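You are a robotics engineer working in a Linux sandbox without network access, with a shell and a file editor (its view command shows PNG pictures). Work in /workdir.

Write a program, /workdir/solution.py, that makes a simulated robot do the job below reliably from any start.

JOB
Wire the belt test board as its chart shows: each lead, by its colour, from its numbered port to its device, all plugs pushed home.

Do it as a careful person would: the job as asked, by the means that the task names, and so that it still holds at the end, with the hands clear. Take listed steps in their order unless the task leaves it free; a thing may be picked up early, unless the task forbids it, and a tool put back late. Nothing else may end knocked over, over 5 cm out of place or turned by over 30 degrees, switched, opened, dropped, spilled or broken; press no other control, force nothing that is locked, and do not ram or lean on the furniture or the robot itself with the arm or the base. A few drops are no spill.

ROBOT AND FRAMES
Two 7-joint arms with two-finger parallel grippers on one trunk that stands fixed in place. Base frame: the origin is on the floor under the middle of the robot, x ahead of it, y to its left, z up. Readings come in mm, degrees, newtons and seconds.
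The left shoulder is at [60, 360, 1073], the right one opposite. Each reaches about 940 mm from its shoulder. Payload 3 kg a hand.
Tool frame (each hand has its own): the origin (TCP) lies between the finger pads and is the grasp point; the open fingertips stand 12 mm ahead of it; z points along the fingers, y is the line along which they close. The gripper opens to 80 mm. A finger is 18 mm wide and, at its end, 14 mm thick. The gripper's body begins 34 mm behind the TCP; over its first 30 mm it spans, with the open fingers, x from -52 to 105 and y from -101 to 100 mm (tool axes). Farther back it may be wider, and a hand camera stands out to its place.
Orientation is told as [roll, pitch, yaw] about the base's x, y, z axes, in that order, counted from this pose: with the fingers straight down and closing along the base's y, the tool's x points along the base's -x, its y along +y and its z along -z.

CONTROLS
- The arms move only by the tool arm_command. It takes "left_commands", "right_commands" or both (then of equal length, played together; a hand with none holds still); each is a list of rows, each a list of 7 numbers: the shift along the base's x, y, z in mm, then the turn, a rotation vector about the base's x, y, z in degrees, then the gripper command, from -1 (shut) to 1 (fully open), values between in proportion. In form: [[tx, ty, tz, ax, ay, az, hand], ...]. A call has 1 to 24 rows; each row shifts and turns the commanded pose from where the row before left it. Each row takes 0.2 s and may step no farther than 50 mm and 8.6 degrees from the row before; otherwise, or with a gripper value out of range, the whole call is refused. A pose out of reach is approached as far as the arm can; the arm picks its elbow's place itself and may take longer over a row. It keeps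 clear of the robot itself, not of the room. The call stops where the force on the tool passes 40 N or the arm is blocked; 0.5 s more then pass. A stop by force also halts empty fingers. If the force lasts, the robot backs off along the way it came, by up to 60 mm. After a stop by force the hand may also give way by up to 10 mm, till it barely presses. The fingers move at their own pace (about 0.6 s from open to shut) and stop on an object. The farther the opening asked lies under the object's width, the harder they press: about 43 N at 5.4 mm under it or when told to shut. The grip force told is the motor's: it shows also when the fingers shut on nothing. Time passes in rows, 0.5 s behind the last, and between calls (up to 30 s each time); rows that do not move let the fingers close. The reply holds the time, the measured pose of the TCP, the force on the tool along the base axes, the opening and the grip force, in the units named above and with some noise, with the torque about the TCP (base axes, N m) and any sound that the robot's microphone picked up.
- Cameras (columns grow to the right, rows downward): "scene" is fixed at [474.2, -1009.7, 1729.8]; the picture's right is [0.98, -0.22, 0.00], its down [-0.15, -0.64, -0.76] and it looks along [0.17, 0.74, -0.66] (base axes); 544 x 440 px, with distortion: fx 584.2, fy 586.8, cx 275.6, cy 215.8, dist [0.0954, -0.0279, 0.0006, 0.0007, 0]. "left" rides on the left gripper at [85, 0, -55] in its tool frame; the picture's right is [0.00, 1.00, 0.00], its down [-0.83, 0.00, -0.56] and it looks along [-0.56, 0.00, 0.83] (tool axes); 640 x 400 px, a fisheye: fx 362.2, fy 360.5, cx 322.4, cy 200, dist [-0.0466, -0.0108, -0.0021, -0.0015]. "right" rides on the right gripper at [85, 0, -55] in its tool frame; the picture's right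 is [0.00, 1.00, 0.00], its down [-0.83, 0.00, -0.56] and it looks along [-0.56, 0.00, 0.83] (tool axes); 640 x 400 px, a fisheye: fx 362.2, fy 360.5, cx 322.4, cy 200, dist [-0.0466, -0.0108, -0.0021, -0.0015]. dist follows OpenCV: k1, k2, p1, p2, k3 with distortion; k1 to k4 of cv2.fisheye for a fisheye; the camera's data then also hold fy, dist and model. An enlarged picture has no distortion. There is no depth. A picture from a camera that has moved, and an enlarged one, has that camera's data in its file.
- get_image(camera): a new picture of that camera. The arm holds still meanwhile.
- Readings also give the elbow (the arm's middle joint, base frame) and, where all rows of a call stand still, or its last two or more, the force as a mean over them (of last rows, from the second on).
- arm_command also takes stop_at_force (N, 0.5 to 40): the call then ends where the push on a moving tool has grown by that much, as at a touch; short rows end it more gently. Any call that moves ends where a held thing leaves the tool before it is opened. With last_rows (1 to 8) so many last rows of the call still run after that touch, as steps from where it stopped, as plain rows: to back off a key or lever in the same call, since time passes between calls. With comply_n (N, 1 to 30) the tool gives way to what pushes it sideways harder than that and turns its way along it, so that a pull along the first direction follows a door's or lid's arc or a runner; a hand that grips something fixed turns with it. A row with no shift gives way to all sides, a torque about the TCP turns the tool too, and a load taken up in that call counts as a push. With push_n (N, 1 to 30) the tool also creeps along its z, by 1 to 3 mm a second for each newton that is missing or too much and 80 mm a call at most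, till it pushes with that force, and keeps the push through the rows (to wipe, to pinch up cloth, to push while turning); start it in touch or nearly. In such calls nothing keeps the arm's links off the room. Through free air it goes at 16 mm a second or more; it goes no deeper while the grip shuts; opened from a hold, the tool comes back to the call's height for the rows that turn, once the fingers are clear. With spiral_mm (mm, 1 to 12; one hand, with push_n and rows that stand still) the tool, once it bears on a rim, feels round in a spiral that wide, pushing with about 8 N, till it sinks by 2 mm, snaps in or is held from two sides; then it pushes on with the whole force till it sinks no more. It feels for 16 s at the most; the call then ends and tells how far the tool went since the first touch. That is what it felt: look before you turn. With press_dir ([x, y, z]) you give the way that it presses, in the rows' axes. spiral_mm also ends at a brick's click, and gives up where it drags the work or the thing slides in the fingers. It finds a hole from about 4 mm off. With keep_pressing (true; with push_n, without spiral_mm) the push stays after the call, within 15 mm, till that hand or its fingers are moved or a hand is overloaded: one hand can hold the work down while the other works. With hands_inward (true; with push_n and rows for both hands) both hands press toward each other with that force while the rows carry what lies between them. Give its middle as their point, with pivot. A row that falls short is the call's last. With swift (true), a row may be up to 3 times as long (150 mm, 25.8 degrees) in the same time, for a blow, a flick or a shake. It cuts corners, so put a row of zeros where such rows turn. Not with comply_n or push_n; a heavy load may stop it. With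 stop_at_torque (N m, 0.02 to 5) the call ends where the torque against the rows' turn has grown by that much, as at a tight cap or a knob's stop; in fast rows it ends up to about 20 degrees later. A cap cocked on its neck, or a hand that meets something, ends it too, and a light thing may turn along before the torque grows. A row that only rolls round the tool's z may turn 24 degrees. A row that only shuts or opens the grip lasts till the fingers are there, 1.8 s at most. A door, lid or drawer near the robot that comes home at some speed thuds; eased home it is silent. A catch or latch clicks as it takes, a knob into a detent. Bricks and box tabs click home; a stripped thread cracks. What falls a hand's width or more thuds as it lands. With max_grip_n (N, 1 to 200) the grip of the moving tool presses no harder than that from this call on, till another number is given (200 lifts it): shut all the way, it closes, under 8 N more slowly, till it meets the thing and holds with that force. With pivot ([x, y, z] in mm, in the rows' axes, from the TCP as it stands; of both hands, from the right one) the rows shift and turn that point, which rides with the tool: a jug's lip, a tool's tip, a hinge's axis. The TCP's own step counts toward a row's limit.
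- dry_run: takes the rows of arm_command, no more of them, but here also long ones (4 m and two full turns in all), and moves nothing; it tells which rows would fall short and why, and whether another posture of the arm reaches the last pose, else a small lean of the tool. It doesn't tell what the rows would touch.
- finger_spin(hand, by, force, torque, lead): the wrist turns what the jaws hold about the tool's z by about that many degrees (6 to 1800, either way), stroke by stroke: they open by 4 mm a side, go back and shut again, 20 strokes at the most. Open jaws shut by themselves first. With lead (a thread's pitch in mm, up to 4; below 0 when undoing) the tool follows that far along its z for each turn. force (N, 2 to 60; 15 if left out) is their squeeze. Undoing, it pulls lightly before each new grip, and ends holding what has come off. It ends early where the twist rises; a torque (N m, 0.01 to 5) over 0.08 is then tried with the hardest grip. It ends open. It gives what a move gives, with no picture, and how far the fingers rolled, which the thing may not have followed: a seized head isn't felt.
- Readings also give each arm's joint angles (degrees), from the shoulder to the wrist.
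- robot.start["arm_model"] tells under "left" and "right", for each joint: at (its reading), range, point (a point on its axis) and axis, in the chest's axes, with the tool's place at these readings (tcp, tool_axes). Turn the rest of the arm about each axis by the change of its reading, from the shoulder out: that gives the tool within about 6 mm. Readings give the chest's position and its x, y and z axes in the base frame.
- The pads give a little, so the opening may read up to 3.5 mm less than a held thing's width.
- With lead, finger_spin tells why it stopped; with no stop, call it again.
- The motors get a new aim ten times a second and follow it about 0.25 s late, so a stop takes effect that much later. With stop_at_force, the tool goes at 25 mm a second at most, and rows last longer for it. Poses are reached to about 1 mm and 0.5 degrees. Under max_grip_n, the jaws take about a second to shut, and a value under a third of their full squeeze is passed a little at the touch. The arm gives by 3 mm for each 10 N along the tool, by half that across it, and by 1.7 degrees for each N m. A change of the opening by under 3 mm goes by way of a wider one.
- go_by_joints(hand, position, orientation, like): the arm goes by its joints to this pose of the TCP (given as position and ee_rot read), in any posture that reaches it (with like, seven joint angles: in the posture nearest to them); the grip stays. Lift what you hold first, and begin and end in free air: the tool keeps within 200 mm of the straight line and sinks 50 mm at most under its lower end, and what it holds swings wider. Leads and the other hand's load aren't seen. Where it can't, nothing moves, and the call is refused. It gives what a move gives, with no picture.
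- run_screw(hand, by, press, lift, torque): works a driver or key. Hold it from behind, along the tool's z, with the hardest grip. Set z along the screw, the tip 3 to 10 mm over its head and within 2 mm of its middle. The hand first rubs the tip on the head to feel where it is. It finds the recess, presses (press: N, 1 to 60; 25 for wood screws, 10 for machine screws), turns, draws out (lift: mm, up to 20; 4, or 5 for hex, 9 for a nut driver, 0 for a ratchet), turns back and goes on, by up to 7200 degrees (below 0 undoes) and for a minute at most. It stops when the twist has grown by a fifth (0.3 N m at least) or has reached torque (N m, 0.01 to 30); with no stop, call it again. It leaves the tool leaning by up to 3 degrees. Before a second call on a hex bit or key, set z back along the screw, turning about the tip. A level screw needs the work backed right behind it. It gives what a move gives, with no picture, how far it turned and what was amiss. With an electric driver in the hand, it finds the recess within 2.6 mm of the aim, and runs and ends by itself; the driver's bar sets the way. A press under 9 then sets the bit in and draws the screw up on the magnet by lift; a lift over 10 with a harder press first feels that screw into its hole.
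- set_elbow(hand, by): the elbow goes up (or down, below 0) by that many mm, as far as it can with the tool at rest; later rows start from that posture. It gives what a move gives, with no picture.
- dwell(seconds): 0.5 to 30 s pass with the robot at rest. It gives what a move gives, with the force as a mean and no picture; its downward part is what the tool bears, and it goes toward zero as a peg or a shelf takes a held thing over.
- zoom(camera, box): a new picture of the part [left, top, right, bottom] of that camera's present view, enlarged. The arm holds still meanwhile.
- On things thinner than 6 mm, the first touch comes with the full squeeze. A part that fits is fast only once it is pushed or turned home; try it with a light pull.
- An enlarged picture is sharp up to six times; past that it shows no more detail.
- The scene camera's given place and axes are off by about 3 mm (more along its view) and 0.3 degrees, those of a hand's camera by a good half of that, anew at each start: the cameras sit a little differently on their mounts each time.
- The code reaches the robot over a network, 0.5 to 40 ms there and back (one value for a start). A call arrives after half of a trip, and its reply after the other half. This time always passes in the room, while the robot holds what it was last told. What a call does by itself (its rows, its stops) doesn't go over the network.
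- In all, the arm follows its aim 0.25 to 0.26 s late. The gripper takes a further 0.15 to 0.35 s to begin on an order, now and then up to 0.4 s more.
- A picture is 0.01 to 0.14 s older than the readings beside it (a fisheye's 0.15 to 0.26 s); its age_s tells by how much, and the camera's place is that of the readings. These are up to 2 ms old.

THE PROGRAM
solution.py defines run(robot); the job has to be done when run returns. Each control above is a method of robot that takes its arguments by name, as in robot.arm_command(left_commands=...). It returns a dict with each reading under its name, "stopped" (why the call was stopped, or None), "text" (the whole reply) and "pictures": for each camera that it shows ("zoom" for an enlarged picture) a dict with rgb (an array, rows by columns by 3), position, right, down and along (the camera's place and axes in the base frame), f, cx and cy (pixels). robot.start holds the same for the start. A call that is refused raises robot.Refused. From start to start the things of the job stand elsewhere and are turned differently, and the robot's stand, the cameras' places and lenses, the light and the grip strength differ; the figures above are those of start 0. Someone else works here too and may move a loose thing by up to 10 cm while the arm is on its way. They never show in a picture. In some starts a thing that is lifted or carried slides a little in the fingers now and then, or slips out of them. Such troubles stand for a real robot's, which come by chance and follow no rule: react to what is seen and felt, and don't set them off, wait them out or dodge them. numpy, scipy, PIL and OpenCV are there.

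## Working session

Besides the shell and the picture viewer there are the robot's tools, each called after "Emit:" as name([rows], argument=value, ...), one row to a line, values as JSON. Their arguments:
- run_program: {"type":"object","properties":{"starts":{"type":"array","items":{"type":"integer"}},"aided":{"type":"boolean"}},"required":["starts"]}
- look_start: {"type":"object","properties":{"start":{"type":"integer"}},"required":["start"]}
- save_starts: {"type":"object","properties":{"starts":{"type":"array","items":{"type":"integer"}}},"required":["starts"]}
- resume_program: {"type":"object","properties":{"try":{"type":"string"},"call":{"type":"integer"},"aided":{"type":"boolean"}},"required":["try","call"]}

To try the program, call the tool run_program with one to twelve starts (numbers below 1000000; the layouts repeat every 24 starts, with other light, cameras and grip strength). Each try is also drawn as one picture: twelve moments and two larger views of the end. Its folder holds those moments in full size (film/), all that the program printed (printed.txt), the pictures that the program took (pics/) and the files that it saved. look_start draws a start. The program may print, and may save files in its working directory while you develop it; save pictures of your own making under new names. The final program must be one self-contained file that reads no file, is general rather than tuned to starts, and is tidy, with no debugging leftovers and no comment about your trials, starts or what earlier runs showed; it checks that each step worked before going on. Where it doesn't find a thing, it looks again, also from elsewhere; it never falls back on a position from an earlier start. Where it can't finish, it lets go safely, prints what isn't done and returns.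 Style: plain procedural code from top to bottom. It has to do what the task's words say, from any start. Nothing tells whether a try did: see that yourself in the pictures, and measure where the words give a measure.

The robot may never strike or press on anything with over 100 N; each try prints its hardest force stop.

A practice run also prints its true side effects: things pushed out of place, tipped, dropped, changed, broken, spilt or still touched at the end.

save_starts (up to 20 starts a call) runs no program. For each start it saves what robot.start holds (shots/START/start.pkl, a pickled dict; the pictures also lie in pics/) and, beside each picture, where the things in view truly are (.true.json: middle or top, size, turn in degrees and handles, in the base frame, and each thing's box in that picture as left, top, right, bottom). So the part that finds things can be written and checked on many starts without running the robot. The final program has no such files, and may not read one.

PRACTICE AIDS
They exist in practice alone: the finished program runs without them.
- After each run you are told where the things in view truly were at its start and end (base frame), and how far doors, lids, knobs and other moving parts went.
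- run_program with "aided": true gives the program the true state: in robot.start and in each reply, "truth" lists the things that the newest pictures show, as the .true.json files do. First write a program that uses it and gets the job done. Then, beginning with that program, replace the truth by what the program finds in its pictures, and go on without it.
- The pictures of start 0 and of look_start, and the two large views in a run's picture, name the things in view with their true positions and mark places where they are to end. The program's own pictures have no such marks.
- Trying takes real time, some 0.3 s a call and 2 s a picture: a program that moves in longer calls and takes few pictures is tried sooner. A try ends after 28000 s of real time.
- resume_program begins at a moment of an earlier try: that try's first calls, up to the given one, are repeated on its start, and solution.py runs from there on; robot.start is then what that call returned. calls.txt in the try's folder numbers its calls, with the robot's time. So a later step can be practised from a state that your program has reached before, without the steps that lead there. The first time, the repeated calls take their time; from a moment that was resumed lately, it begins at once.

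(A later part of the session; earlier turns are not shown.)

```bash
cd /workdir; cat src/e_plan.py; cat src/f_handle.py; cat src/g_run.py
```

```text
# ---------------------------------------------------------------- where a hand can go

def grasp_height(lean):
    """The height of the grasp point when the fingertips are just off the bench."""
    return 12.6 * np.cos(np.radians(lean)) + 9.0 * np.sin(np.radians(lean))


def wound_yaw(job, hand, places, yaws):
    """The yaws, counted on so that the wrist is nearest to the middle of its range."""
    middle = bearing(job, hand, places)[0] + SIDE[hand] * np.mean(WRIST_RANGE)
    return middle + wrap(yaws - middle)


def within_reach(job, hand, places, yaws, lean):
    """Whether the arm can take these poses in its ordinary posture."""
    fingers = heading(yaws) * np.sin(np.radians(lean)) - np.array([0, 0, np.cos(np.radians(lean))])
    out = places - to_board(job, SHOULDER * [1, SIDE[hand], 1])
    wrist = out - 207 * fingers - 88 * unit(out - fingers * (out * fingers).sum(-1, keepdims=True))
    twist = SIDE[hand] * (wound_yaw(job, hand, places, yaws) - bearing(job, hand, places)[0])
    return (np.linalg.norm(wrist, axis=-1) < ARM_LENGTH) & (twist > WRIST_RANGE[0]) & (twist < WRIST_RANGE[1])


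def serves(job, hand, socket, lean=LEAN):
    """Whether the hand can push a plug home in that socket."""
    return within_reach(job, hand, np.array([-12.0, socket, SOCKET_Z + 6]), 0.0, lean)


def server(job, socket):
    """The hand whose shoulder is nearer to a socket."""
    return min(HANDS, key=lambda hand: bearing(job, hand, np.array([0.0, socket, 0]))[1])


def hand_points(places, yaws, lean, widths):
    """Points on the underside of the hand at these poses and openings."""
    parts = [(*patch([-13, 13], np.linspace(-90, 90, 13)), 33), (*patch([-20, 0, 20], [-105, -92, 92, 105]), 45),
             (*patch([30, 52], [-14, 0, 14]), 45), (*patch([-70, -88, -105], [-22, 0, 22]), 42),
             (*patch([-9, 9], [-27, 27]), 25), (*patch([-9, 9], [-15.5, -1, 1, 15.5]), -12)]
    ahead, aside = (np.concatenate([part[k] for part in parts]).astype(float) for k in (0, 1))
    up = np.concatenate([np.full(len(part[0]), float(part[2])) for part in parts])
    aside = aside + np.sign(aside) * (up < 30) * widths[:, None] / 2
    cos, sin = np.cos(np.radians(lean)), np.sin(np.radians(lean))
    return spread(places, yaws, ahead * cos - up * sin, aside) + np.outer(ahead * sin + up * cos, [0, 0, 1])


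def is_clear(job, places, yaws, lean, widths):
    """Whether the hand keeps off the board, the plugs in it and the cable right behind them."""
    x, y, z = np.moveaxis(hand_points(places, yaws, lean, widths), -1, 0)
    ys = [socket.y for socket in job.sockets]
    by_board = (y > min(ys) - 75) & (y < max(ys) + 75)
    clash = by_board & ((x > 25) | (x > -5) & (z < BOX_HEIGHT) | (x > -11) & (z < 8))
    clash |= (y > HAND_ROOM[1]) | (y < -HAND_ROOM[-1])
    behind = np.clip(-50 - x, 0, None)
    low = (behind < 40) & (z < SOCKET_Z + PLUG_RADIUS + 4 - 0.7 * behind)
    for _, socket in seated_plugs(job):
        clash |= low & (np.abs(y - socket) < PLUG_RADIUS + 6 + 0.4 * behind)
    return ~clash.any(1)


# ---------------------------------------------------------------- choosing a grasp

def plug_map(plugs):
    """Where these plugs lie, their bare ends included."""
    filled = np.zeros(MAP.shape[:2], bool)
    for plug in plugs:
        if plug.seen:
            for along, radius in (((-24.0, PLUG_TIP - PIN_LENGTH), PLUG_RADIUS), ((0.0, PLUG_TIP), 4.0)):
                shape = patch(np.arange(*along, 0.5), np.arange(-radius, radius, 0.5))
                filled[cell(spread(plug.place, plug.yaw, *shape))] = True
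    return filled


def clutter_map(masks, plugs):
    """What lies on the bench: 1 for cable and 3 for plugs."""
    return np.where(plug_map(plugs), np.float32(3), np.max(list(masks.values()), 0))


def holds(plug, distance):
    """Where a plug can be held, on its body or its cable: places, yaws toward its tip, distances from its middle."""
    back = np.array([-GRIP_AT, -GRIP_AT + 5, -GRIP_AT - 4] if plug.seen else [])
    places, yaws = plug.place - back[:, None] * heading(plug.yaw), np.full(len(back), plug.yaw)
    points, distance = MAP[np.isfinite(distance)], distance[np.isfinite(distance)]
    for along in [*range(38 if plug.seen else 11, 110, 9), *range(110, int(HALF_LEAD), 12)]:
        ring = points[np.abs(distance - along) < 1.5]
        while len(ring):
            here = np.linalg.norm(ring - ring[0], axis=1) < 7
            near = (np.linalg.norm(points - ring[here].mean(0), axis=1) < 11) & (np.abs(distance - along) < 14)
            ring = ring[~here]
            if 50 < near.sum() < 185:
                offsets = points[near] - points[near].mean(0)
                line = np.linalg.svd(offsets, full_matrices=False)[2][0]
                line *= -np.sign((offsets @ line) @ distance[near]) or 1
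                places = np.vstack([places, points[near].mean(0)])
                yaws = np.append(yaws, np.degrees(np.arctan2(line[1], line[0])))
                back = np.append(back, along)
    return places, yaws, back


def grasps(job, masks, plugs, plug):
    """Ways to take hold of a plug or its cable, with their costs: a record of arrays for each lean of the hand."""
    clutter = clutter_map(masks, plugs)
    distance = cable_distance(masks, plug.colour, plug.place)
    places, yaws, back = holds(plug, distance)
    k, skew, shift = (grid.ravel() for grid in np.meshgrid(
        np.arange(len(back)), [0, 15, -15, 30, -30, 45, -45, 57, -57], [0, 3, -3, 8, -8, 17, -17]))
    on_body = plug.seen & (back[k] < 20)
    radius = np.where(on_body, PLUG_RADIUS, CABLE_RADIUS + 0.8)
    width = 2 * (10 * np.tan(np.radians(np.abs(skew))) + radius / np.cos(np.radians(skew)) + 4 + np.abs(shift))
    k, skew, shift, on_body, width = (a[width <= 80] for a in (k, skew, shift, on_body, width))
    yaw = yaws[k] + skew
    place = places[k] + shift[:, None] * heading(yaw + 90)

    ahead, aside = patch(np.arange(-10.0, 11, 2.5), np.arange(-1.0, 17, 2.5))
    under = sum(clutter[cell(spread(place, yaw, ahead, side * (aside + width[:, None] / 2)))].sum(1)
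                for side in (1, -1))
    ahead, aside = patch(np.arange(-9.0, 10, 3), np.linspace(-0.5, 0.5, 21))
    between = cell(spread(place, yaw, ahead, aside * width[:, None]))
    own = np.abs(ndimage.minimum_filter(distance, 5)[between] - back[k, None]) < 25 + np.abs(skew[:, None]) / 2
    own |= on_body[:, None] & ndimage.maximum_filter(plug_map([plug]), 3)[between]
    own &= ~plug_map([other for other in plugs if other is not plug])[between]
    caught = (clutter[between] * ~own).sum(1) * width / 40
    cost = 0.22 * under + 0.6 * caught + (skew / 27) ** 2 + np.abs(shift) / 9
    cost += np.clip(-place[:, 0] - (BENCH_DEPTH - 15), 0, None)

    ways = []
    for lean, flip, extra in ((LEAN, 0, 0.0), (LEAN, 180, 0.5), (22.0, 0, 1.5), (22.0, 180, 1.5)):
        way = Record(place=place + [0, 0, grasp_height(lean)], yaw=yaw + flip, lean=lean, flip=flip, width=width,
                     back=back[k], on_body=on_body, direct=on_body & (lean == LEAN and flip == 0), cost=cost + extra)
        for miss in job.misses:
            alike = (np.abs(wrap(way.yaw - miss.yaw)) < 25) & (np.linalg.norm(way.place - miss.place, axis=1) < 14)
            near = (np.linalg.norm(way.place - miss.place, axis=1) < 35) & (on_body == miss.on_body)
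            way.cost += (2.0 * alike + 2.0 * near) * (miss.plug.colour == plug.colour)
        way.cost += NO_WAY * ~is_clear(job, way.place, way.yaw, lean, width)
        ways.append(way)
    return ways


def best_grasp(job, ways, plug, errand, hands=HANDS):
    """The cheapest grasp for an errand: to bring the plug toward a socket, or to pull its lead aside."""
    best = Record(cost=NO_WAY)
    for way, hand in product(ways, hands):
        yaw = wound_yaw(job, hand, way.place, way.yaw)
        if errand.socket is None:
            direct = np.zeros_like(way.direct)
            cost = np.abs(way.back - PULL_AT) / 15 + NO_WAY * (SIDE[hand] != errand.side)
        else:
            direct = way.direct & serves(job, hand, errand.socket)
            cost = np.where(way.on_body, np.abs(way.back + GRIP_AT) / 5, 1.0 + way.back / 45)
            cost += np.where(direct, 0, RELAY_COST) + np.clip(np.abs(yaw) - 110, 0, None) / 40
        cost += way.cost + NO_WAY * ~within_reach(job, hand, way.place, yaw, way.lean)
        if len(cost) and cost.min() < best.cost:
            k = cost.argmin()
            best = Record(cost=cost[k], plug=plug, errand=errand, hand=hand, direct=direct[k], place=way.place[k],
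                          yaw=yaw[k], lean=way.lean, flip=way.flip, width=way.width[k], back=way.back[k],
                          on_body=way.on_body[k])
    return best


# ---------------------------------------------------------------- choosing what to do

def loop_limit(job, colour, side):
    """How far to that side the lead's loop claims the bench once it is plugged in."""
    return max(side * y for y in job.wiring[colour]) + 45


def leads_in_way(job, masks, colour):
    """The untouched leads on which this one's loop would come to lie, each with its side of the bench."""
    y = MAP[0, :, 1]
    claimed = (y < loop_limit(job, colour, 1)) & (-y < loop_limit(job, colour, -1))
    found = {}
    for other in COLOURS:
        amount = (masks[other] > 0.5).sum(0)
        if other != colour and not job.plugged[other] and amount[claimed].sum() > 60:
            middle = y @ amount / amount.sum()
            found[other] = int(np.sign(middle)) if abs(middle) > 170 and job.pulls[other] < 3 else 0
    return found


def pull_errand(job, colour, side):
    """The errand to pull a lead to its side, past the loops of as many others as there is room for."""
    limits = [loop_limit(job, other, side) for other in COLOURS if other != colour and open_sockets(job, other)]
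    limits = [limit for limit in limits if limit + HALF_LEAD + 60 < HAND_ROOM[side]]
    return Record(socket=None, side=side, limit=max(limits)) if limits else None


def lead_cost(job, masks, plugs, colour):
    """How unwise it is to wire this lead next. A begun lead comes first; then one that lies on top and in front."""
    cost = 2.0 * sum(miss.plug.colour == colour for miss in job.misses)
    if job.plugged[colour]:
        return cost - 60
    cost += 3.0 * min(times_covered(masks[colour]), 3) - 10.0 * (colour in [c for c, _ in job.relays[-1:]])
    cost += np.mean([plug.place[0] + 500 * (not plug.seen) for plug in plugs if plug.colour == colour]) / 50
    for other, side in leads_in_way(job, masks, colour).items():
        errand = side and pull_errand(job, other, side)
        cost += 4 if errand and errand.limit >= loop_limit(job, colour, side) else 30
    return cost


def trailing_cost(masks, other, socket):
    """How awkwardly a lead's other plug will come to lie when its first one goes into that socket."""
    bend = np.array([10.0 - BENCH_DEPTH, socket, 0])
    place = bend + (HALF_LEAD - 10) * unit(other.place - bend)
    around = spread(place, 0.0, *patch(np.arange(-40.0, 41, 2), np.arange(-40.0, 41, 2)))
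    return max(place[0] + 95, 0) / 10 + min(15 * all_but(masks, other.colour)[cell(around)].mean(), 5)


def cheapest(options):
    """Of grasps, each with an extra cost, the cheapest that is possible, or None."""
    options = [(grasp.cost + extra, grasp) for grasp, extra in options if grasp.cost < NO_WAY]
    return min(options, key=lambda option: option[0])[1] if options else None


def pull_grasp(job, masks, plugs, colour):
    """The grasp that clears another lead out of this one's way, or None."""
    options = []
    for other, side in leads_in_way(job, masks, colour).items():
        errand = side and pull_errand(job, other, side)
        if errand and errand.limit >= loop_limit(job, colour, side):
            options += [(best_grasp(job, grasps(job, masks, plugs, plug), plug, errand),
                         4 * times_covered(masks[other]) - side * plug.place[1] / 100)
                        for plug in plugs if plug.colour == other and plug.seen]
    return cheapest(options)


def wiring_grasp(job, masks, plugs, colour):
    """The grasp that best brings one of this lead's plugs toward one of its sockets, or None."""
    own = [plug for plug in plugs if plug.colour == colour]
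    options = []
    for plug in own:
        ways = grasps(job, masks, plugs, plug)
        for socket in open_sockets(job, colour):
            extra = sum(trailing_cost(masks, other, socket) for other in own if other is not plug)
            options.append((best_grasp(job, ways, plug, Record(socket=socket)), extra + 25 * (not plug.seen)))
    return cheapest(options)


def next_grasp(job, masks, plugs):
    """The grasp to make now, or None if there is none."""
    colours = [colour for colour in COLOURS if any(plug.colour == colour for plug in plugs)]
    DEBUG("leads", {c[0]: round(float(lead_cost(job, masks, plugs, c)), 1) for c in colours})
    for colour in sorted(colours, key=lambda colour: lead_cost(job, masks, plugs, colour)):
        grasp = None if job.plugged[colour] else pull_grasp(job, masks, plugs, colour)
        grasp = grasp or wiring_grasp(job, masks, plugs, colour)
        if grasp:
            return grasp
    return None


def pull_target(masks, plugs, grasp):
    """Where to take a pinched cable so that its lead lies straight in a free lane at the side: place and yaw."""
    plug, side = grasp.plug, grasp.errand.side
    own = np.array([other.place for other in plugs if other.colour == plug.colour])
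    others = all_but(masks, plug.colour) * (side * MAP[..., 1] > (side * own[:, 1]).min())
    lane = min(PULL_LANES, key=lambda x: others[np.abs(MAP[..., 0] - x) < 45].sum() / 8 + abs(x - own[:, 0].mean()))
    lag = np.clip(side * plug.place[1] - (side * own[:, 1]).min(), 0, 40)
    out = min(grasp.errand.limit + 25 + lag + grasp.back, HAND_ROOM[side] - 110)
    x = lane + np.clip(plug.place[0] - own[:, 0].mean(), -25, 25)
    return np.array([x, side * out, grasp_height(grasp.lean)]), -90.0 * side


def relay_spot(job, masks, plugs, grasp):
    """Where to lay a plug down so that a hand can take it to its socket: its place and yaw, or None."""
    x, y, yaw = (grid.ravel() for grid in np.meshgrid(
        np.arange(-208.0, -111, 12), np.arange(-400.0, 401, 16), np.arange(-105.0, 106, 15)))
    spot = np.stack([x, y, np.full_like(x, grasp_height(LEAN))], -1)
    held = spot - grasp.back * heading(yaw)
    slack = np.array([8 + min(grasp.back, 160) / 5, 0, 0])
    good = within_reach(job, grasp.hand, held, yaw + grasp.flip, grasp.lean) & (held[:, 0] > 14 - BENCH_DEPTH)
    good &= np.any([serves(job, hand, grasp.errand.socket) & within_reach(job, hand, spot + slack, yaw - 25, LEAN)
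                    & within_reach(job, hand, spot + slack, yaw + 25, LEAN) for hand in HANDS], 0)
    good[good] = is_clear(job, held[good], yaw[good] + grasp.flip, grasp.lean, np.full(good.sum(), 30.0))
    if not good.any():
        return None
    spot, yaw = spot[good], yaw[good]
    cost = np.abs(spot[:, 0] + 170) / 40 + np.abs(spot[:, 1] - grasp.errand.socket) / 300
    for turn in (-20, 20):
        cost += 2.0 * ~is_clear(job, spot + slack, yaw + turn, LEAN, np.full(len(yaw), 30.0))

    colour = grasp.plug.colour
    stays = np.minimum(cable_distance(masks, colour, grasp.plug.place) / 500, 1.0).astype(np.float32)
    clutter = clutter_map({**masks, colour: masks[colour] * stays}, [p for p in plugs if p is not grasp.plug])
    around = spread(spot, yaw, *patch([-18.0, 4.0], [-16.0, 0, 16]))
    cost += 45 * cv2.GaussianBlur(clutter, (0, 0), 10)[cell(around)].mean(1)

    bend = spot - HALF_LEAD * heading(yaw)
    cost += np.clip(np.abs(bend[:, 0] + 165) - 80, 0, None) / 30
    for socket in job.plugged[colour]:
        span = np.linalg.norm(bend[:, :2] - [-50.0, socket], axis=1)
        cost += np.clip(span - 190, 0, None) / 15 + np.clip(150 - span, 0, None) / 60
    if not job.plugged[colour]:
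        cost += np.linalg.norm(bend - grasp.plug.place, axis=1) / 120
    for own, place in job.relays:
        cost += 2.0 * (np.linalg.norm(spot - place, axis=1) < 35) * (own == colour)
    return spot[cost.argmin()], yaw[cost.argmin()]


# ---------------------------------------------------------------- handling

def travel(job, hand, place, yaw, lean, rest=0):
    """Takes the empty hand to a pose over the bench, rising first where it is low. Returns whether it got there."""
    now, (now_yaw, now_lean, _) = pose(job, hand)
    waypoints = [(at_height(now, LOOK_Z), now_yaw, now_lean)] if now[2] < LOOK_Z - 5 else []
    if not move(job, hand, waypoints + [(place, yaw, lean)], rest=rest):
        return False
    return np.linalg.norm(pose(job, hand)[0] - place) < 10


def grip_width(job, hand, width):
    """Sets the opening that the next rows ask for."""
    job.grip[hand] = float(np.clip(width / 40.0 - 1.0, -1.0, 1.0))


def set_gap(job, hand, width):
    grip_width(job, hand, width)
    play(job, hand, [np.zeros(6)])


def look_closer(job, masks, plugs, grasp):
    """Plans the grasp anew from right above it. None if things are no longer as they were seen."""
    hand, plug = grasp.hand, grasp.plug
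    grip_width(job, hand, grasp.width)
    if not travel(job, hand, at_height(grasp.place, LOOK_Z), grasp.yaw, grasp.lean, rest=2):
        return None
    offset = (MAP - grasp.place) @ turn_z(grasp.yaw)
    paint(job, masks, hand, look(job, hand), (np.abs(offset[..., 0] - 10) < 80) & (np.abs(offset[..., 1]) < 110))
    plugs[:] = [p for p in plugs if p.colour != plug.colour] + loose_plugs(job, masks, plug.colour)
    same = [p for p in plugs if p.colour == plug.colour and np.linalg.norm(p.place - plug.place) < 40]
    if not same:
        return None
    plug = min(same, key=lambda p: np.linalg.norm(p.place - plug.place))
    ways = grasps(job, masks, plugs, plug)
    for way in ways:
        way.cost += NO_WAY * (np.linalg.norm(way.place - grasp.place, axis=1) > 45)
    closer = best_grasp(job, ways, plug, grasp.errand, [hand])
    return closer if closer.cost < grasp.cost + 6 else None


def lower(job, hand, height):
    """Lowers the hand, slowly at the end, till it touches or is a little under that height. Returns what is left."""
    drop = pose(job, hand)[0][2] - height - 3.0
    count = int(max(1, np.ceil(drop / 3.0)))
    play(job, hand, [[0, 0, -drop / count, 0, 0, 0]] * count + [[0, 0, -1.0, 0, 0, 0]] * 6, stop_at_force=4.0)
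    return pose(job, hand)[0][2] - height


def take(job, grasp):
    """Goes down on the grasp and shuts the fingers. Returns whether they hold what was meant."""
    hand = grasp.hand
    over = grasp.place + [0, 0, 20]
    grip_width(job, hand, grasp.width)
    if not (move(job, hand, [(at_height(over, LOOK_Z), grasp.yaw, grasp.lean)])
            and move(job, hand, [(over, grasp.yaw, grasp.lean)], step=25.0)
            and trim(job, hand, over, grasp.yaw, grasp.lean, within=0.8)):
        return False
    short = lower(job, hand, grasp.place[2])
    DEBUG("lowered", round(short, 1), force(job, hand).round(1))
    if short > (7.0 if grasp.on_body else 3.5):
        return False
    play(job, hand, [[0, 0, 0.4 + 0.25 * max(force(job, hand)[2], 0), 0, 0, 0]])
    set_gap(job, hand, 0)
    DEBUG("shut", gap(job, hand), job.reading[hand + "_grip_force"], pose(job, hand)[0].round(1))
    return 11.5 < gap(job, hand) < 16 if grasp.on_body else 0.8 < gap(job, hand) < 16


def haul(job, hand, waypoints, step=25.0):
    """Takes what the hand holds through waypoints. Returns whether it came along freely."""
    held = gap(job, hand)
    arrived = move(job, hand, waypoints, step=step)
    DEBUG("carry", arrived, job.reading["stopped"], gap(job, hand), force(job, hand).round(1))
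    return arrived and gap(job, hand) > max(0.5 * held, 0.8) and np.linalg.norm(force(job, hand)) < 8


def carry(job, hand, place, yaw, lean):
    """Lifts what the hand holds and takes it along the board to a pose. It turns late, so that the lead trails."""
    now, (now_yaw, now_lean, _) = pose(job, hand)
    run = place[1] - now[1]
    late = yaw + np.sign(run) * np.clip(np.sign(run) * (now_yaw - yaw), 0, 70)
    first = np.array([np.clip(now[0], -180, -140), now[1] + np.clip(run / 3, -60, 60), place[2]])
    last = np.array([min(place[0], -110), place[1] - np.clip(run / 3, -50, 50), place[2]])
    return (haul(job, hand, [(now + [0, 0, 45], now_yaw, now_lean), (first, (3 * now_yaw + late) / 4, now_lean)])
            and haul(job, hand, [(last, late, lean), (place, yaw, lean)]))


def release(job, hand):
    """Opens the fingers a little and rises."""
    if job.grip[hand] < -0.95:
        set_gap(job, hand, gap(job, hand) + 12)
    place, (yaw, lean, _) = pose(job, hand)
    if place[2] < LOOK_Z:
        move(job, hand, [(place + [0, 0, 12], yaw, lean), (at_height(place, LOOK_Z), yaw, lean)], step=25.0)


def let_go(job, hand):
    """Puts down what the hand holds, well inside the bench, and releases it."""
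    place, (yaw, lean, _) = pose(job, hand)
    if job.grip[hand] < -0.95 and gap(job, hand) > 0.8 and place[2] > 30:
        spot = np.array([np.clip(place[0], -215, -125 if place[2] > 45 else -60), place[1], place[2]])
        move(job, hand, [(spot, yaw, lean), (at_height(spot, min(place[2], 38)), yaw, lean)], step=20.0)
        lower(job, hand, grasp_height(lean) + 4)
    release(job, hand)


def pull_aside(job, masks, plugs, grasp):
    """Drags the lead by the held cable into a lane at the side of the bench."""
    hand = grasp.hand
    place, yaw = pull_target(masks, plugs, grasp)
    facing = grasp.yaw + wrap(yaw + grasp.flip - grasp.yaw)
    job.pulls[grasp.plug.colour] += 1
    lifted = at_height(pose(job, hand)[0], 38)
    haul(job, hand, [(lifted, grasp.yaw, grasp.lean), (at_height(place, 38), facing, grasp.lean)], step=18.0)
    let_go(job, hand)


def relay(job, masks, plugs, grasp):
    """Lays the held plug, or the plug at the end of the held cable, where a hand can take it to its socket."""
    hand, target = grasp.hand, relay_spot(job, masks, plugs, grasp)
    DEBUG("spot", target and (target[0].round(), target[1]))
    if target:
        spot, yaw = target
        job.relays.append((grasp.plug.colour, spot))
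        hanging = 0.0 if grasp.on_body else grasp.back
        held = at_height(spot - grasp.back * heading(yaw), grasp_height(grasp.lean))
        facing = wound_yaw(job, hand, held, yaw + grasp.flip)
        over = held + 0.8 * max(hanging - 30, 0) * heading(yaw)
        if carry(job, hand, at_height(over, max(CARRY_Z, hanging + 55)), facing, grasp.lean):
            haul(job, hand, [(at_height(over, max(hanging + 15, 60)), facing, grasp.lean),
                             (held + [0, 0, 20], facing, grasp.lean)], step=18.0)
    else:
        job.misses.append(grasp)
    let_go(job, hand)


def push(job, hand, **options):
    """Pushes toward the board with the set force. Returns whether a plug was heard to snap in."""
    play(job, hand, [np.zeros(6)] * 3, push_n=PUSH_FORCE, press_dir=turn_z(job.board_yaw)[:, 0].tolist(), **options)
    return "snap" in job.reading["text"] or "click" in job.reading["text"]


def push_home(job, hand, mouth, lean):
    """Pushes the held plug into a socket; with the hand at mouth, its tip is at the hole. Returns whether it is home."""
    before = mouth - [5.0, 0, 0]
    if not (move(job, hand, [(at_height(before - [4.0, 0, 0], CARRY_Z - 8), 0.0, lean), (before, 0.0, lean)], step=12.0)
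            and trim(job, hand, before, 0.0, lean)):
        return False
    snapped = push(job, hand, spiral_mm=4.0)
    DEBUG("push", (pose(job, hand)[0] - mouth).round(1), force(job, hand).round(1), job.reading["stopped"], snapped)
    return snapped and (pose(job, hand)[0] - mouth)[0] > PIN_LENGTH - 3


def plug_in(job, grasp):
    """Takes the held plug to its socket and pushes it home. Returns whether it is home."""
    hand, socket = grasp.hand, np.array([0.0, grasp.errand.socket, SOCKET_Z])
    ready = np.array([-68.0, socket[1], CARRY_Z])
    if not carry(job, hand, ready, 0.0, LEAN):
        return False
    leans = np.array([lean for lean in LEAN + np.arange(-13.0, 15) if serves(job, hand, socket[1], lean)])
    for _ in range(3):
        held = move(job, hand, [(ready, 0.0, LEAN)], step=20.0, rest=SETTLE) and held_plug(job, hand, grasp.plug.colour)
        if not held:
            break
        place, angles = pose(job, hand)
        middle, axis = held
        level = angles[1] - np.degrees(np.arcsin(axis[2]))
        lean = leans[np.abs(leans - level).argmin()]
        reach = tool_axes(0.0, lean) @ tool_axes(*angles).T @ (middle + PLUG_TIP * axis - place)
        if abs(lean - level) > 7 or reach[0] < PIN_LENGTH + 12:
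            break
        if push_home(job, hand, socket - reach, lean):
            return True
        place, (yaw, lean, _) = pose(job, hand)
        drawn = np.array([-reach[0] - 8, place[1], place[2]])
        move(job, hand, [(drawn, yaw, lean), (at_height(drawn, CARRY_Z - 8), yaw, lean)], step=5.0)
    return False


def push_again(job, socket, short):
    """Takes a plug that stands short of home in its socket and pushes it in."""
    hand = server(job, socket)
    place = np.array([SEATED_X + GRIP_AT - short, socket, SOCKET_Z + grasp_height(LEAN) - PLUG_RADIUS])
    grip_width(job, hand, 2 * PLUG_RADIUS + 11)
    if (travel(job, hand, at_height(place, LOOK_Z), 0.0, LEAN, rest=3)
            and move(job, hand, [(place + [0, 0, 22], 0.0, LEAN)], step=20.0)
            and trim(job, hand, place + [0, 0, 22], 0.0, LEAN)
            and move(job, hand, [(place, 0.0, LEAN)], step=3.0, stop_at_force=4.0)):
        set_gap(job, hand, 0)
        push(job, hand, spiral_mm=1.0)
        DEBUG("again", (pose(job, hand)[0] - place).round(1), force(job, hand).round(1), job.reading["stopped"])
    release(job, hand)


# ---------------------------------------------------------------- the job

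def handle(job, masks, plugs, planned):
    """Makes a planned grasp and does its errand."""
    park(job, OTHER[planned.hand])
    grasp = look_closer(job, masks, plugs, planned)
    DEBUG("closer", plan=(job, masks, plugs, grasp))
    if grasp is None or not take(job, grasp):
        job.misses.append(grasp or planned)
        release(job, planned.hand)
    elif grasp.errand.socket is None:
        pull_aside(job, masks, plugs, grasp)
    elif grasp.direct and plug_in(job, grasp):
        job.plugged[grasp.plug.colour].append(grasp.errand.socket)
        release(job, grasp.hand)
    elif gap(job, grasp.hand) > 0.8:
        relay(job, masks, plugs, grasp)
    else:
        release(job, grasp.hand)


def all_home(job):
    """Looks closely at each plug and pushes in any that stands out. Returns whether all were home."""
    home = True
    for colour, socket in seated_plugs(job):
        short = short_of_home(job, colour, socket)
        if short is None:
            job.plugged[colour].remove(socket)
        elif short > HOME_WITHIN:
            push_again(job, socket, short)
        home &= short is not None and short <= HOME_WITHIN
    return home


def wire(job):
    """Handles one plug after another till all are home."""
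    hand, shift = "right", 0.0
    for _ in range(MOST_TURNS):
        if not any(open_sockets(job, colour) for colour in COLOURS):
            if all_home(job):
                return
            continue
        masks = survey(job, hand, shift)
        plugs = [plug for colour in COLOURS for plug in loose_plugs(job, masks, colour)]
        grasp = next_grasp(job, masks, plugs)
        DEBUG("plan", plan=(job, masks, plugs, grasp))
        if grasp is None:
            shift = 70.0 if shift <= 0 else -70.0
        else:
            hand, shift = grasp.hand, 0.0
            handle(job, masks, plugs, grasp)
    raise GiveUp("not all plugs could be brought home")


def run(robot):
    job = new_job(robot)
    try:
        park(job, "right")
        locate_board(job)
        study_board(job)
        wire(job)
        print("All leads are wired as the chart shows, and all plugs were seen to be home.")
    except (GiveUp, robot.Refused) as trouble:
        print("Stopped:", trouble)
        for colour in COLOURS:
            if len(job.plugged[colour]) < 2:
                print(f"Not done: {2 - len(job.plugged[colour])} of the {colour} lead's plugs.")
    for hand in HANDS:
        let_go(job, hand)
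        park(job, hand)
    DEBUG("end", job.reading["t"])
```

```bash
cd /workdir; cat src/b_board.py src/c_calib.py; cat dbg.py; cat mk.sh build.sh lg.py pl.py at.py; ls runs | tail -20
```

```text
# ---------------------------------------------------------------- finding the board

def dark_spots(grey):
    """Middles of small, round, solid dark spots."""
    smooth = cv2.GaussianBlur(grey, (0, 0), 0.8)
    around = cv2.morphologyEx(smooth, cv2.MORPH_CLOSE, np.ones((21, 21), np.uint8))
    count, labels, stats, middles = cv2.connectedComponentsWithStats((smooth < 0.62 * around).astype(np.uint8))
    width, height, area = stats[:, 2], stats[:, 3], stats[:, 4]
    good = (area >= 8) & (area < 420) & (area > 0.6 * width * height)
    good &= np.maximum(width, height) < 2.5 * np.minimum(width, height)
    return middles[good]


def find_ports(pic):
    """The middle port's place and the board's yaw, from the row of holes over number labels."""
    spots = dark_spots(pic.grey)
    lines = rays(pic, spots)
    level = lines / np.maximum(-lines[:, 2:], 1e-3)
    offsets = (PORTS // 2 - np.arange(PORTS)) * PORT_PITCH
    grid = face_points(np.arange(-100.0, 101), np.arange(-42.0, 14))
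    aside = np.abs(grid[..., 1, None] - offsets).min(-1)
    height = grid[..., 2] + SOCKET_Z
    pattern = 0.5 * ((aside < 10) & (height > LABEL_Z[0]) & (height < LABEL_Z[1]))
    pattern -= np.hypot(aside, grid[..., 2]) < HOLE_RADIUS
    best, best_score = None, 0.45
    for first in level:
        for last in level:
            span = first - last
            if span[1] <= 1.5 * abs(span[0]):
                continue
            drop = np.ptp(offsets) / np.linalg.norm(span)
            if not 40 < drop < 450:
                continue
            middle = pic.position + drop * (first + last) / 2
            holes = project(pic, middle + offsets[:, None] * unit(span))
            if np.linalg.norm(holes[:, None] - spots, axis=-1).min(1).max() > 2.0:
                continue
            yaw = np.degrees(np.arctan2(-span[0], span[1]))
            score = likeness(pattern, sample(pic.grey, project(pic, middle + grid @ turn_z(yaw).T)))
            if score > best_score:
                best, best_score = (middle, yaw), score
    return best


def locate_board(job):
    """Looks for the junction box from one place after another and takes up the board frame."""
    for hand, place, lean in (("left", (600, 30, 950), 25), ("right", (600, -30, 950), 25),
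                              ("left", (600, 160, 980), 25), ("right", (600, -160, 980), 25),
                              ("left", (520, 60, 1020), 20), ("right", (520, -60, 1020), 20)):
        move(job, hand, [(np.array(place, float), 0.0, lean)], rest=2)
        found = find_ports(look(job, hand))
        if found:
            job.origin, job.board_yaw = found[0] - [0, 0, SOCKET_Z], found[1]
            return hand
        park(job, hand)
    raise GiveUp("the junction box wasn't found")


def park(job, hand):
    """Takes the hand up and out of the other one's way."""
    rest = to_board(job, [480.0, 380.0 * SIDE[hand], 1000.0])
    place, (yaw, lean, _) = pose(job, hand)
    if np.linalg.norm(place - rest) > 30:
        move(job, hand, [(at_height(place, max(place[2], rest[2] - 110)), yaw, lean), (rest, 0.0, 0.0)])


# ---------------------------------------------------------------- sockets and calibration

def find_holes(pic, ys, zs):
    """Socket holes in a part of the board's front plane, as (y, z, pixels to the mm)."""
    pixels = project(pic, face_points(ys, zs))
    face = np.log(sample(pic.grey, pixels) + 6.0)
    r = np.hypot(*np.mgrid[-14:15, -14:15]) * FACE_STEP
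    ring = np.exp(-((r - HOLE_RADIUS - 0.7) / 0.7) ** 2)
    disc = np.exp(-((r - HOLE_RADIUS + 1.3) / 0.9) ** 2)
    score = cv2.filter2D(face, -1, ring / ring.sum() - disc / disc.sum())
    sharpness = np.minimum(*(np.linalg.norm(np.gradient(pixels, axis=a), axis=-1) for a in (0, 1))) / FACE_STEP
    peaks = (score == ndimage.maximum_filter(score, 31)) & (score > 0.15) & (sharpness > 0.6)
    peaks &= ((pixels > 12) & (pixels < np.array(pic.grey.shape[::-1]) - 12)).all(-1)
    holes = []
    for i, j in np.argwhere(peaks[14:-14, 14:-14]) + 14:
        patch = face[i - 14:i + 15, j - 14:j + 15][r < HOLE_RADIUS + 1.2]
        if likeness(patch, patch[::-1]) > 0.8:
            dy, dz = (FACE_STEP * (a - c) / (2 * (a - 2 * b + c))
                      for a, b, c in (score[i, j - 1:j + 2], score[i - 1:i + 2, j]))
            holes.append((ys[j] + dy, zs[i] + dz, sharpness[i, j]))
    return holes


def adjust(job, shots):
    """Fits the board frame, the sockets and the cameras' mounts to all holes seen in the shots."""
    seen = []
    for index, shot in enumerate(shots):
        pic = placed(job, shot, job.mount[shot["hand"]])
        for y, z, sharpness in find_holes(pic, np.arange(-480.0, 480, FACE_STEP),
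                                          SOCKET_Z + np.arange(-14.0, 14, FACE_STEP)):
            seen.append((y, index, project(pic, [0.0, y, z]), sharpness))
    seen.sort(key=lambda sight: sight[0])
    if len(seen) < 4 * PORTS:
        raise GiveUp("the sockets weren't seen well enough")
    which = np.cumsum(np.diff([sight[0] for sight in seen], prepend=seen[0][0]) > 6)
    guess = ndimage.median([sight[0] for sight in seen], which, np.unique(which))
    ports = np.round(guess / PORT_PITCH) * PORT_PITCH
    is_port = (np.abs(guess) < PORTS / 2 * PORT_PITCH) & (np.abs(guess - ports) < 6)

    def misses(x):
        ys = np.where(is_port, ports, guess + x[16:])
        points = face_points(ys, [SOCKET_Z])[0] @ turn_z(x[15]).T + x[12:15]
        pics = [placed(job, shot, x[:6] if shot["hand"] == "left" else x[6:12]) for shot in shots]
        pixels = [project(pics[index], points[k]) - pixel for (_, index, pixel, _), k in zip(seen, which)]
        return np.concatenate([np.ravel(pixels) / 0.35, x[:12] / np.tile(np.repeat([1.5, 0.2], 3), 2), x[12:] / 30])

    x = optimize.least_squares(misses, np.zeros(16 + len(guess)), loss="soft_l1", f_scale=2.0).x
    job.mount = {"left": x[:6], "right": x[6:12]}
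    job.origin = job.origin + turn_z(job.board_yaw) @ x[12:15]
    job.board_yaw += x[15]
    job.sockets = []
    for k, y in enumerate(np.where(is_port, ports, guess + x[16:])):
        sights = sorted((sight for sight, own in zip(seen, which) if own == k), key=lambda sight: -sight[3])
        grid = face_points(y - np.arange(-44.0, 44), np.arange(LABEL_Z[1] + 2, LABEL_Z[0] - 2, -1))
        pics = [placed(job, shots[sight[1]], job.mount[shots[sight[1]]["hand"]]) for sight in sights[:2]]
        job.sockets.append(Record(y=y, is_port=is_port[k], labels=[sample(p.grey, project(p, grid)) for p in pics]))


def bench_colour(pic):
    """The colour in which the camera shows the bare bench."""
    x, y = np.meshgrid(np.arange(-150.0, -30, 3), pic.position[1] + np.arange(-90.0, 90, 3))
    colour = np.median(sample(pic.rgb, project(pic, np.stack([x, y, 0 * x], -1))), axis=(0, 1))
    return (colour / colour.mean()).astype(np.float32)


def hue_masks(pic, white):
    """For each lead colour, how well the pixels show it, from 0 to 1."""
    hue, saturation, value = cv2.split(cv2.cvtColor(pic.rgb.astype(np.float32) / white, cv2.COLOR_RGB2HSV))
    lit = np.clip((value - 10) / 8, 0, 1)
    return {colour: lit * np.clip((17 - np.abs(wrap(hue - own))) / 4, 0, 1)
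            * np.clip((saturation / full - 0.35) / 0.4, 0, 1) for colour, (own, full) in SHADES.items()}


# ---------------------------------------------------------------- the chart

def colour_bars(mask):
    """The left and right ends of the longest level bars in a mask."""
    count, labels, stats, _ = cv2.connectedComponentsWithStats((mask > 0.5).astype(np.uint8))
    bars = []
    for label in 1 + np.argsort(-stats[1:, 2])[:3]:
        left, _, width, height, area = stats[label]
        if width > 50 and width > 3 * height and area > 0.25 * width * height:
            rows, columns = np.nonzero(labels == label)
            line = np.polyfit(columns, rows, 1)
            bars.append(np.array([[x, np.polyval(line, x)] for x in (left, left + width - 1)]))
    return bars


def lettering(cell):
    """The part of a chart's cell that its lettering fills, without the frame."""
    ink = (cell < 0.72 * np.percentile(cell, 80)).astype(np.uint8)
    _, _, stats, middles = cv2.connectedComponentsWithStats(ink)
    left, top, width, height, area = stats.T
    letters = (height > 0.22 * len(cell)) & (height < 0.68 * len(cell)) & (area > 0.22 * width * height)
    letters &= (width > 3) & (np.abs(middles[:, 1] - len(cell) / 2) < 0.15 * len(cell))
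    if not letters.any():
        return None
    return cell[top[letters].min() - 2:(top + height)[letters].max() + 2,
                max(left[letters].min() - 2, 0):(left + width)[letters].max() + 2]


def chart_rows(pic, white):
    """For each colour, the lettering to the left and to the right of its bar on the chart."""
    upright = Record(rgb=pic.rgb[::-1, ::-1])
    grey = np.ascontiguousarray(pic.grey[::-1, ::-1])
    masks = hue_masks(upright, white)
    layout = np.array([[x, 60.0 * row] for row in range(len(COLOURS)) for x in (0.0, 240.0)])
    for bars in product(*(colour_bars(masks[colour]) for colour in COLOURS)):
        order = np.argsort([bar[:, 1].mean() for bar in bars])
        ends = np.concatenate([bars[k] for k in order])
        warp = cv2.findHomography(layout, ends)[0]
        if warp is None or np.abs(cv2.perspectiveTransform(layout[None], warp)[0] - ends).max() > 4:
            continue
        rows = {}
        for row, k in enumerate(order):
            cells = [np.stack(np.meshgrid(np.arange(*span), 60.0 * row + np.arange(-28, 28)), -1)
                     for span in ((-64.0, -8), (246.0, 398))]
            rows[COLOURS[k]] = [lettering(sample(grey, cv2.perspectiveTransform(cell, warp))) for cell in cells]
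        if all(text is not None for pair in rows.values() for text in pair):
            return rows
    return None


def label_match(text, socket):
    """How well lettering from the chart fits the label under a socket."""
    best = -1.0
    for height, stretch in product(range(11, 19), np.geomspace(0.8, 1.25, 9)):
        width = int(round(height * stretch * text.shape[1] / text.shape[0]))
        scaled = cv2.resize(text, (width, height), interpolation=cv2.INTER_AREA)
        for label in socket.labels:
            first = (label.shape[1] - width) // 2 - 3
            if first >= 0:
                fits = cv2.matchTemplate(label[:, first:first + width + 6], scaled, cv2.TM_CCOEFF_NORMED)
                best = max(best, fits.max())
    return best


def match_chart(job, rows):
    """Each colour's port and device, or None where the labels don't clearly answer to the chart."""
    wiring = {colour: [] for colour in COLOURS}
    for column, is_port in enumerate((True, False)):
        sockets = [socket for socket in job.sockets if socket.is_port == is_port]
        if len(sockets) < len(COLOURS):
            return None
        scores = np.array([[label_match(rows[colour][column], socket) for socket in sockets] for colour in COLOURS])
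        for row, k in zip(*optimize.linear_sum_assignment(-scores)):
            if scores[row, k] < max(0.55, scores[row].max()):
                return None
            wiring[COLOURS[row]].append(sockets[k].y)
        DEBUG("chart scores", scores.max(1).round(2), np.sort(scores, 1)[:, -2].round(2))
    return wiring


def study_board(job):
    """Calibrates on the sockets and reads the chart, from further places while anything is unclear."""
    shots, charts = [], []
    for shift, rise in ((0, 0), (-50, 25), (60, 50)):
        for hand in HANDS:
            side = SIDE[hand]
            park(job, OTHER[hand])
            for x, y, z, yaw, lean in ((-95, 280, 160, 0, 28), (-100, 330, 115, -15, 15), (-85, 200, 115, -35, 10),
                                       (-85, 130, 115, 35, 10), (-80, 40, 115, 0, 20), (-140, 70, 190, 0, 20)):
                move(job, hand, [(np.array([x, side * (y + shift), z + rise], float), side * yaw, lean)], rest=SETTLE)
                shots.append(shoot(job, hand))
            job.white[hand] = bench_colour(placed(job, shots[-1], job.mount[hand]))
            move(job, hand, [(np.array([-95.0, side * (30 + 1.6 * shift), 360 + rise]), 0.0, 28.0)], rest=2)
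            charts.append(chart_rows(look(job, hand, (120, 0, 520, 400)), job.white[hand]))
        adjust(job, shots)
        for rows in filter(None, charts):
            job.wiring = match_chart(job, rows)
            if job.wiring:
                return
    raise GiveUp("the chart couldn't be matched to the board's labels")


"""Development only: logging and plan pictures."""
import numpy as np, cv2, pickle, time, sys
N=[0]; T0=time.time(); TRUTH={}; K=[0]; SEAT=[]
COL={'orange':(0,120,255),'yellow':(0,255,255),'green':(0,220,0),'blue':(255,110,0),'purple':(255,0,190)}
class Spy:
    def __init__(s,r): s._r=r; s.start=r.start; s.Refused=r.Refused; s.n=0
    def __getattr__(s,name):
        f=getattr(s._r,name)
        def g(**kw):
            out=f(**kw); s.n+=1
            if name in('get_image','zoom') and out.get('truth'):
                t=out['truth']; t=t.get('things',t) if isinstance(t,dict) else t
                if isinstance(t,dict): t=[x for v in t.values() for x in (v.get('things',[]) if isinstance(v,dict) else v)]
                for x in t:
                    if 'plug' in x['name'] and x['centre'][2]>780 and x['centre'][0]>755: TRUTH[(x['name'].split()[0],round(x['centre'][1]/20))]=(N[0],x['centre'],x['tilt'])
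            return out
        return g
def px(p): return (int(round((600-p[1]))),int(round((30-p[0]))))
def draw(job,masks,plugs,g,spot=None):
    import sol as S
    im=np.zeros((300,1200,3),np.float32)
    for c,m in masks.items(): im[31:31+m.shape[0]]+=m[::-1,::-1,None]*np.array(COL[c])*(.8 if len(job.plugged[c])<2 else .45)
    im=im.clip(0,255).astype(np.uint8)
    cv2.line(im,(0,30),(1200,30),(90,90,90)); cv2.line(im,(0,287),(1200,287),(60,60,60))
    for s in job.sockets: cv2.circle(im,px((0,s.y)),4,(150,150,150))
    for c,ys in job.plugged.items():
        for y in ys: cv2.rectangle(im,px((0,y+7)),px((-36,y-7)),COL[c],2)
    for p in plugs:
        if p.seen: cv2.line(im,px(p.place),px(p.place+25*S.heading(p.yaw)),(255,255,255),2)
        else: cv2.circle(im,px(p.place),8,(255,255,255))
        cv2.putText(im,'%d'%(p.score*100),px(p.place+[8,-8,0]),0,.33,(200,200,200))
    t='none'
    if g is not None:
        for sd in (1,-1):
            q=S.spread(g.place,g.yaw,np.array([-9,9,9,-9.]),sd*(g.width/2+np.array([0,0,15.5,15.5])))
            cv2.polylines(im,[np.array([px(a) for a in q])],True,(0,0,255),1)
        q=S.spread(g.place,g.yaw,np.array([-13,13,13,-13.]),np.array([-105,-105,105,105.]))
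        cv2.polylines(im,[np.array([px(a) for a in q])],True,(0,0,130),1)
        e=g.errand
        t='%s %s>%s %s c%.1f yaw %d l%d f%d w%d b%d at %d,%d'%(g.hand[0].upper(),g.plug.colour,'pull' if e.socket is None else round(e.socket),'direct' if g.direct else 'relay',g.cost,g.yaw,g.lean,g.flip,g.width,g.back,g.place[0],g.place[1])
    if spot:
        cv2.arrowedLine(im,px(spot[0]-30*S.heading(spot[1])),px(spot[0]+25*S.heading(spot[1])),(255,255,0),1); t+=' spot %d,%d,%d'%(spot[0][0],spot[0][1],spot[1])
    cv2.putText(im,'%d %s'%(N[0],t),(5,16),0,.6,(255,255,255))
    return im,t
def DEBUG(*a,plan=None,held=None,truth=None):
    a=list(a)
    if truth:
        job,c,y=truth; yy=job.origin[1]+y
        hit=[v for (cc,_),v in TRUTH.items() if cc==c and abs(v[1][1]-yy)<12]
        hit=max(hit,key=lambda v:v[0]) if hit else None
        if a[0]=='seated':
            if a[3]>.8 and (not hit or hit[1][0]==770 and hit[0]==N[0]): return
        a+=['true',hit]
    if plan:
        job,masks,plugs,g=plan
        if a[0]=='plan': N[0]+=1
        im,t=draw(job,masks,plugs,g); cv2.imwrite('%s%02d.png'%(a[0],N[0]),im)
        pickle.dump(({k:v for k,v in vars(job).items() if k not in('robot',)}|{'reading':{k:v for k,v in job.reading.items() if k!='pictures'}},{c:(m*255).astype(np.uint8) for c,m in masks.items()}),open('%s%02d.pkl'%(a[0],N[0]),'wb'))
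        a+=[N[0],'t=%.0f'%job.reading['t'],'real %.0f'%(time.time()-T0),'n%d'%getattr(job.robot,'n',0),t]
    if held:
        pic,pixels,depth=held; im=pic.rgb[...,::-1].copy(); K[0]+=1
        for p in pixels[np.abs(depth)<.25]: cv2.circle(im,(int(p[0]),int(p[1])),1,(255,255,255),-1)
        cv2.imwrite('fit%02d_%02d.png'%(N[0],K[0]),im[::-1,::-1][:,100:540])
    with open('log.txt','a') as f: print(*a,file=f)
    if a[0]=='end': print(*a,'turns',N[0])
#!/bin/bash
# mk.sh [resume.pkl [step]]
cd /workdir; ./build.sh; (echo "import sys; sys.path.insert(0,'/workdir')"; cat sol.py; cat <<EOF


import dbg, pickle
_run = run
RESUME = "$1"
def run(robot):
    robot = dbg.Spy(robot)
    if not RESUME:
        return _run(robot)
    job = new_job(robot)
    state = pickle.load(open('/workdir/' + RESUME, 'rb'))[0]
    state.pop('reading', None)
    vars(job).update(state)
    ${2:-pass}
    try:
        wire(job)
    except GiveUp as e:
        print(e)
    for hand in HANDS:
        let_go(job, hand); park(job, hand)
    DEBUG("end", job.reading["t"])
EOF
) > solution.py
#!/bin/bash
cd /workdir; cat src/*.py > sol.py
import sys,re
a=int(sys.argv[2]) if len(sys.argv)>2 else 0; b=int(sys.argv[3]) if len(sys.argv)>3 else 99
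n=0; out=''; seen=set()
for l in open(sys.argv[1]+'/log.txt'):
    l=re.sub(r'\s+',' ',l.strip())
    if l.startswith('plan'): n=int(l.split()[1])
    if not a<=n<=b: continue
    if l.startswith('seated'):
        k=re.sub(r'[\d.]+ true \(\d+,','',l)[:32]
        if float(l.split()[3])>.5 and '[770' in l or k in seen: continue
        seen.add(k)
    if re.match(r'carry True None [\d.]+ ',l) and float(l.split()[3])>.8 or l.startswith('chart') or l.startswith('leads'): continue
    l=re.sub(r'stopped in row (\d+) \(\w+ hand\): (the force on the tool changed|it sank and bears).*?(True|False)?$',r'S \3',l); l=l.replace(' None','').replace('the push on the tool','push')
    l=re.sub(r'^closer \d+ t=\d+ real \d+ n\d+ ','~',l); l=re.sub(r'real \d+ ','',l); l=re.sub(r'^lowered (\S+) .*',r'low \1',l); l=re.sub(r'^shut (\S+) .*',r'gap \1',l); l=re.sub(r'^inspect (\w)\w* (\S+) (\S*) ?true \(\d+, \[(\d+).*',r'I\1\2:\3/\4',l); l=l.replace('array','').replace('np.float64','')
    if l.startswith('I') and ' ;fit' in out: out=out[:out.rindex(' ;fit')]
    if l.startswith('plan') and l.endswith('none'): out+=' N'; continue
    if l.startswith('~') and l!='~none': l='~'+' '.join(l.split()[2:4])
    out+=('\n'+l[5:] if l.startswith('plan') else ' ;'+l[:150])
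print(out)
import sys,glob,cv2,numpy as np,os
d=sys.argv[1]; ks=[]
for a in sys.argv[2].split(','):
    a=a.split('-'); ks+=range(int(a[0]),int(a[-1])+1)
ims=[]
for k in ks:
    f=f'{d}/closer{k:02d}.png'
    if not os.path.exists(f) or len(sys.argv)<4: f=f'{d}/plan{k:02d}.png'
    if os.path.exists(f): ims.append(cv2.copyMakeBorder(cv2.resize(cv2.imread(f)[:,80:],None,fx=.55,fy=.55,interpolation=cv2.INTER_AREA),0,0,0,2,cv2.BORDER_CONSTANT,value=(90,90,90)))
while len(ims)%3: ims.append(ims[0]*0)
cv2.imwrite(os.environ.get('O','v/a.png'),np.vstack([np.hstack(ims[i:i+3]) for i in range(0,len(ims),3)]))
import sys,glob,re
d=sys.argv[1]; t0,t1=map(float,sys.argv[2:4])
ts=[float(l.split()[1]) for l in open(d+'/calls.txt') if l.split()[3] in('get_image','zoom')]
fs=sorted((f for f in glob.glob(d+'/pics/*.png') if not f.split('/')[-1].startswith('000')),key=lambda f:int(f.split('/')[-1].split('_')[0]))
if len(ts)!=len(fs): print('mismatch',len(ts),len(fs),file=sys.stderr)
print(' '.join(f for t,f in zip(ts,fs) if t0<=t<=t1))
008_start0
009_start23
010_start0
011_start0
011_start1
011_start12
011_start13
011_start18
011_start7
012_start18
013_start0
013_start13
013_start18
013_start7
014_start0
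014_start13
015_start0
015_start13
015_start18
015_start7
```

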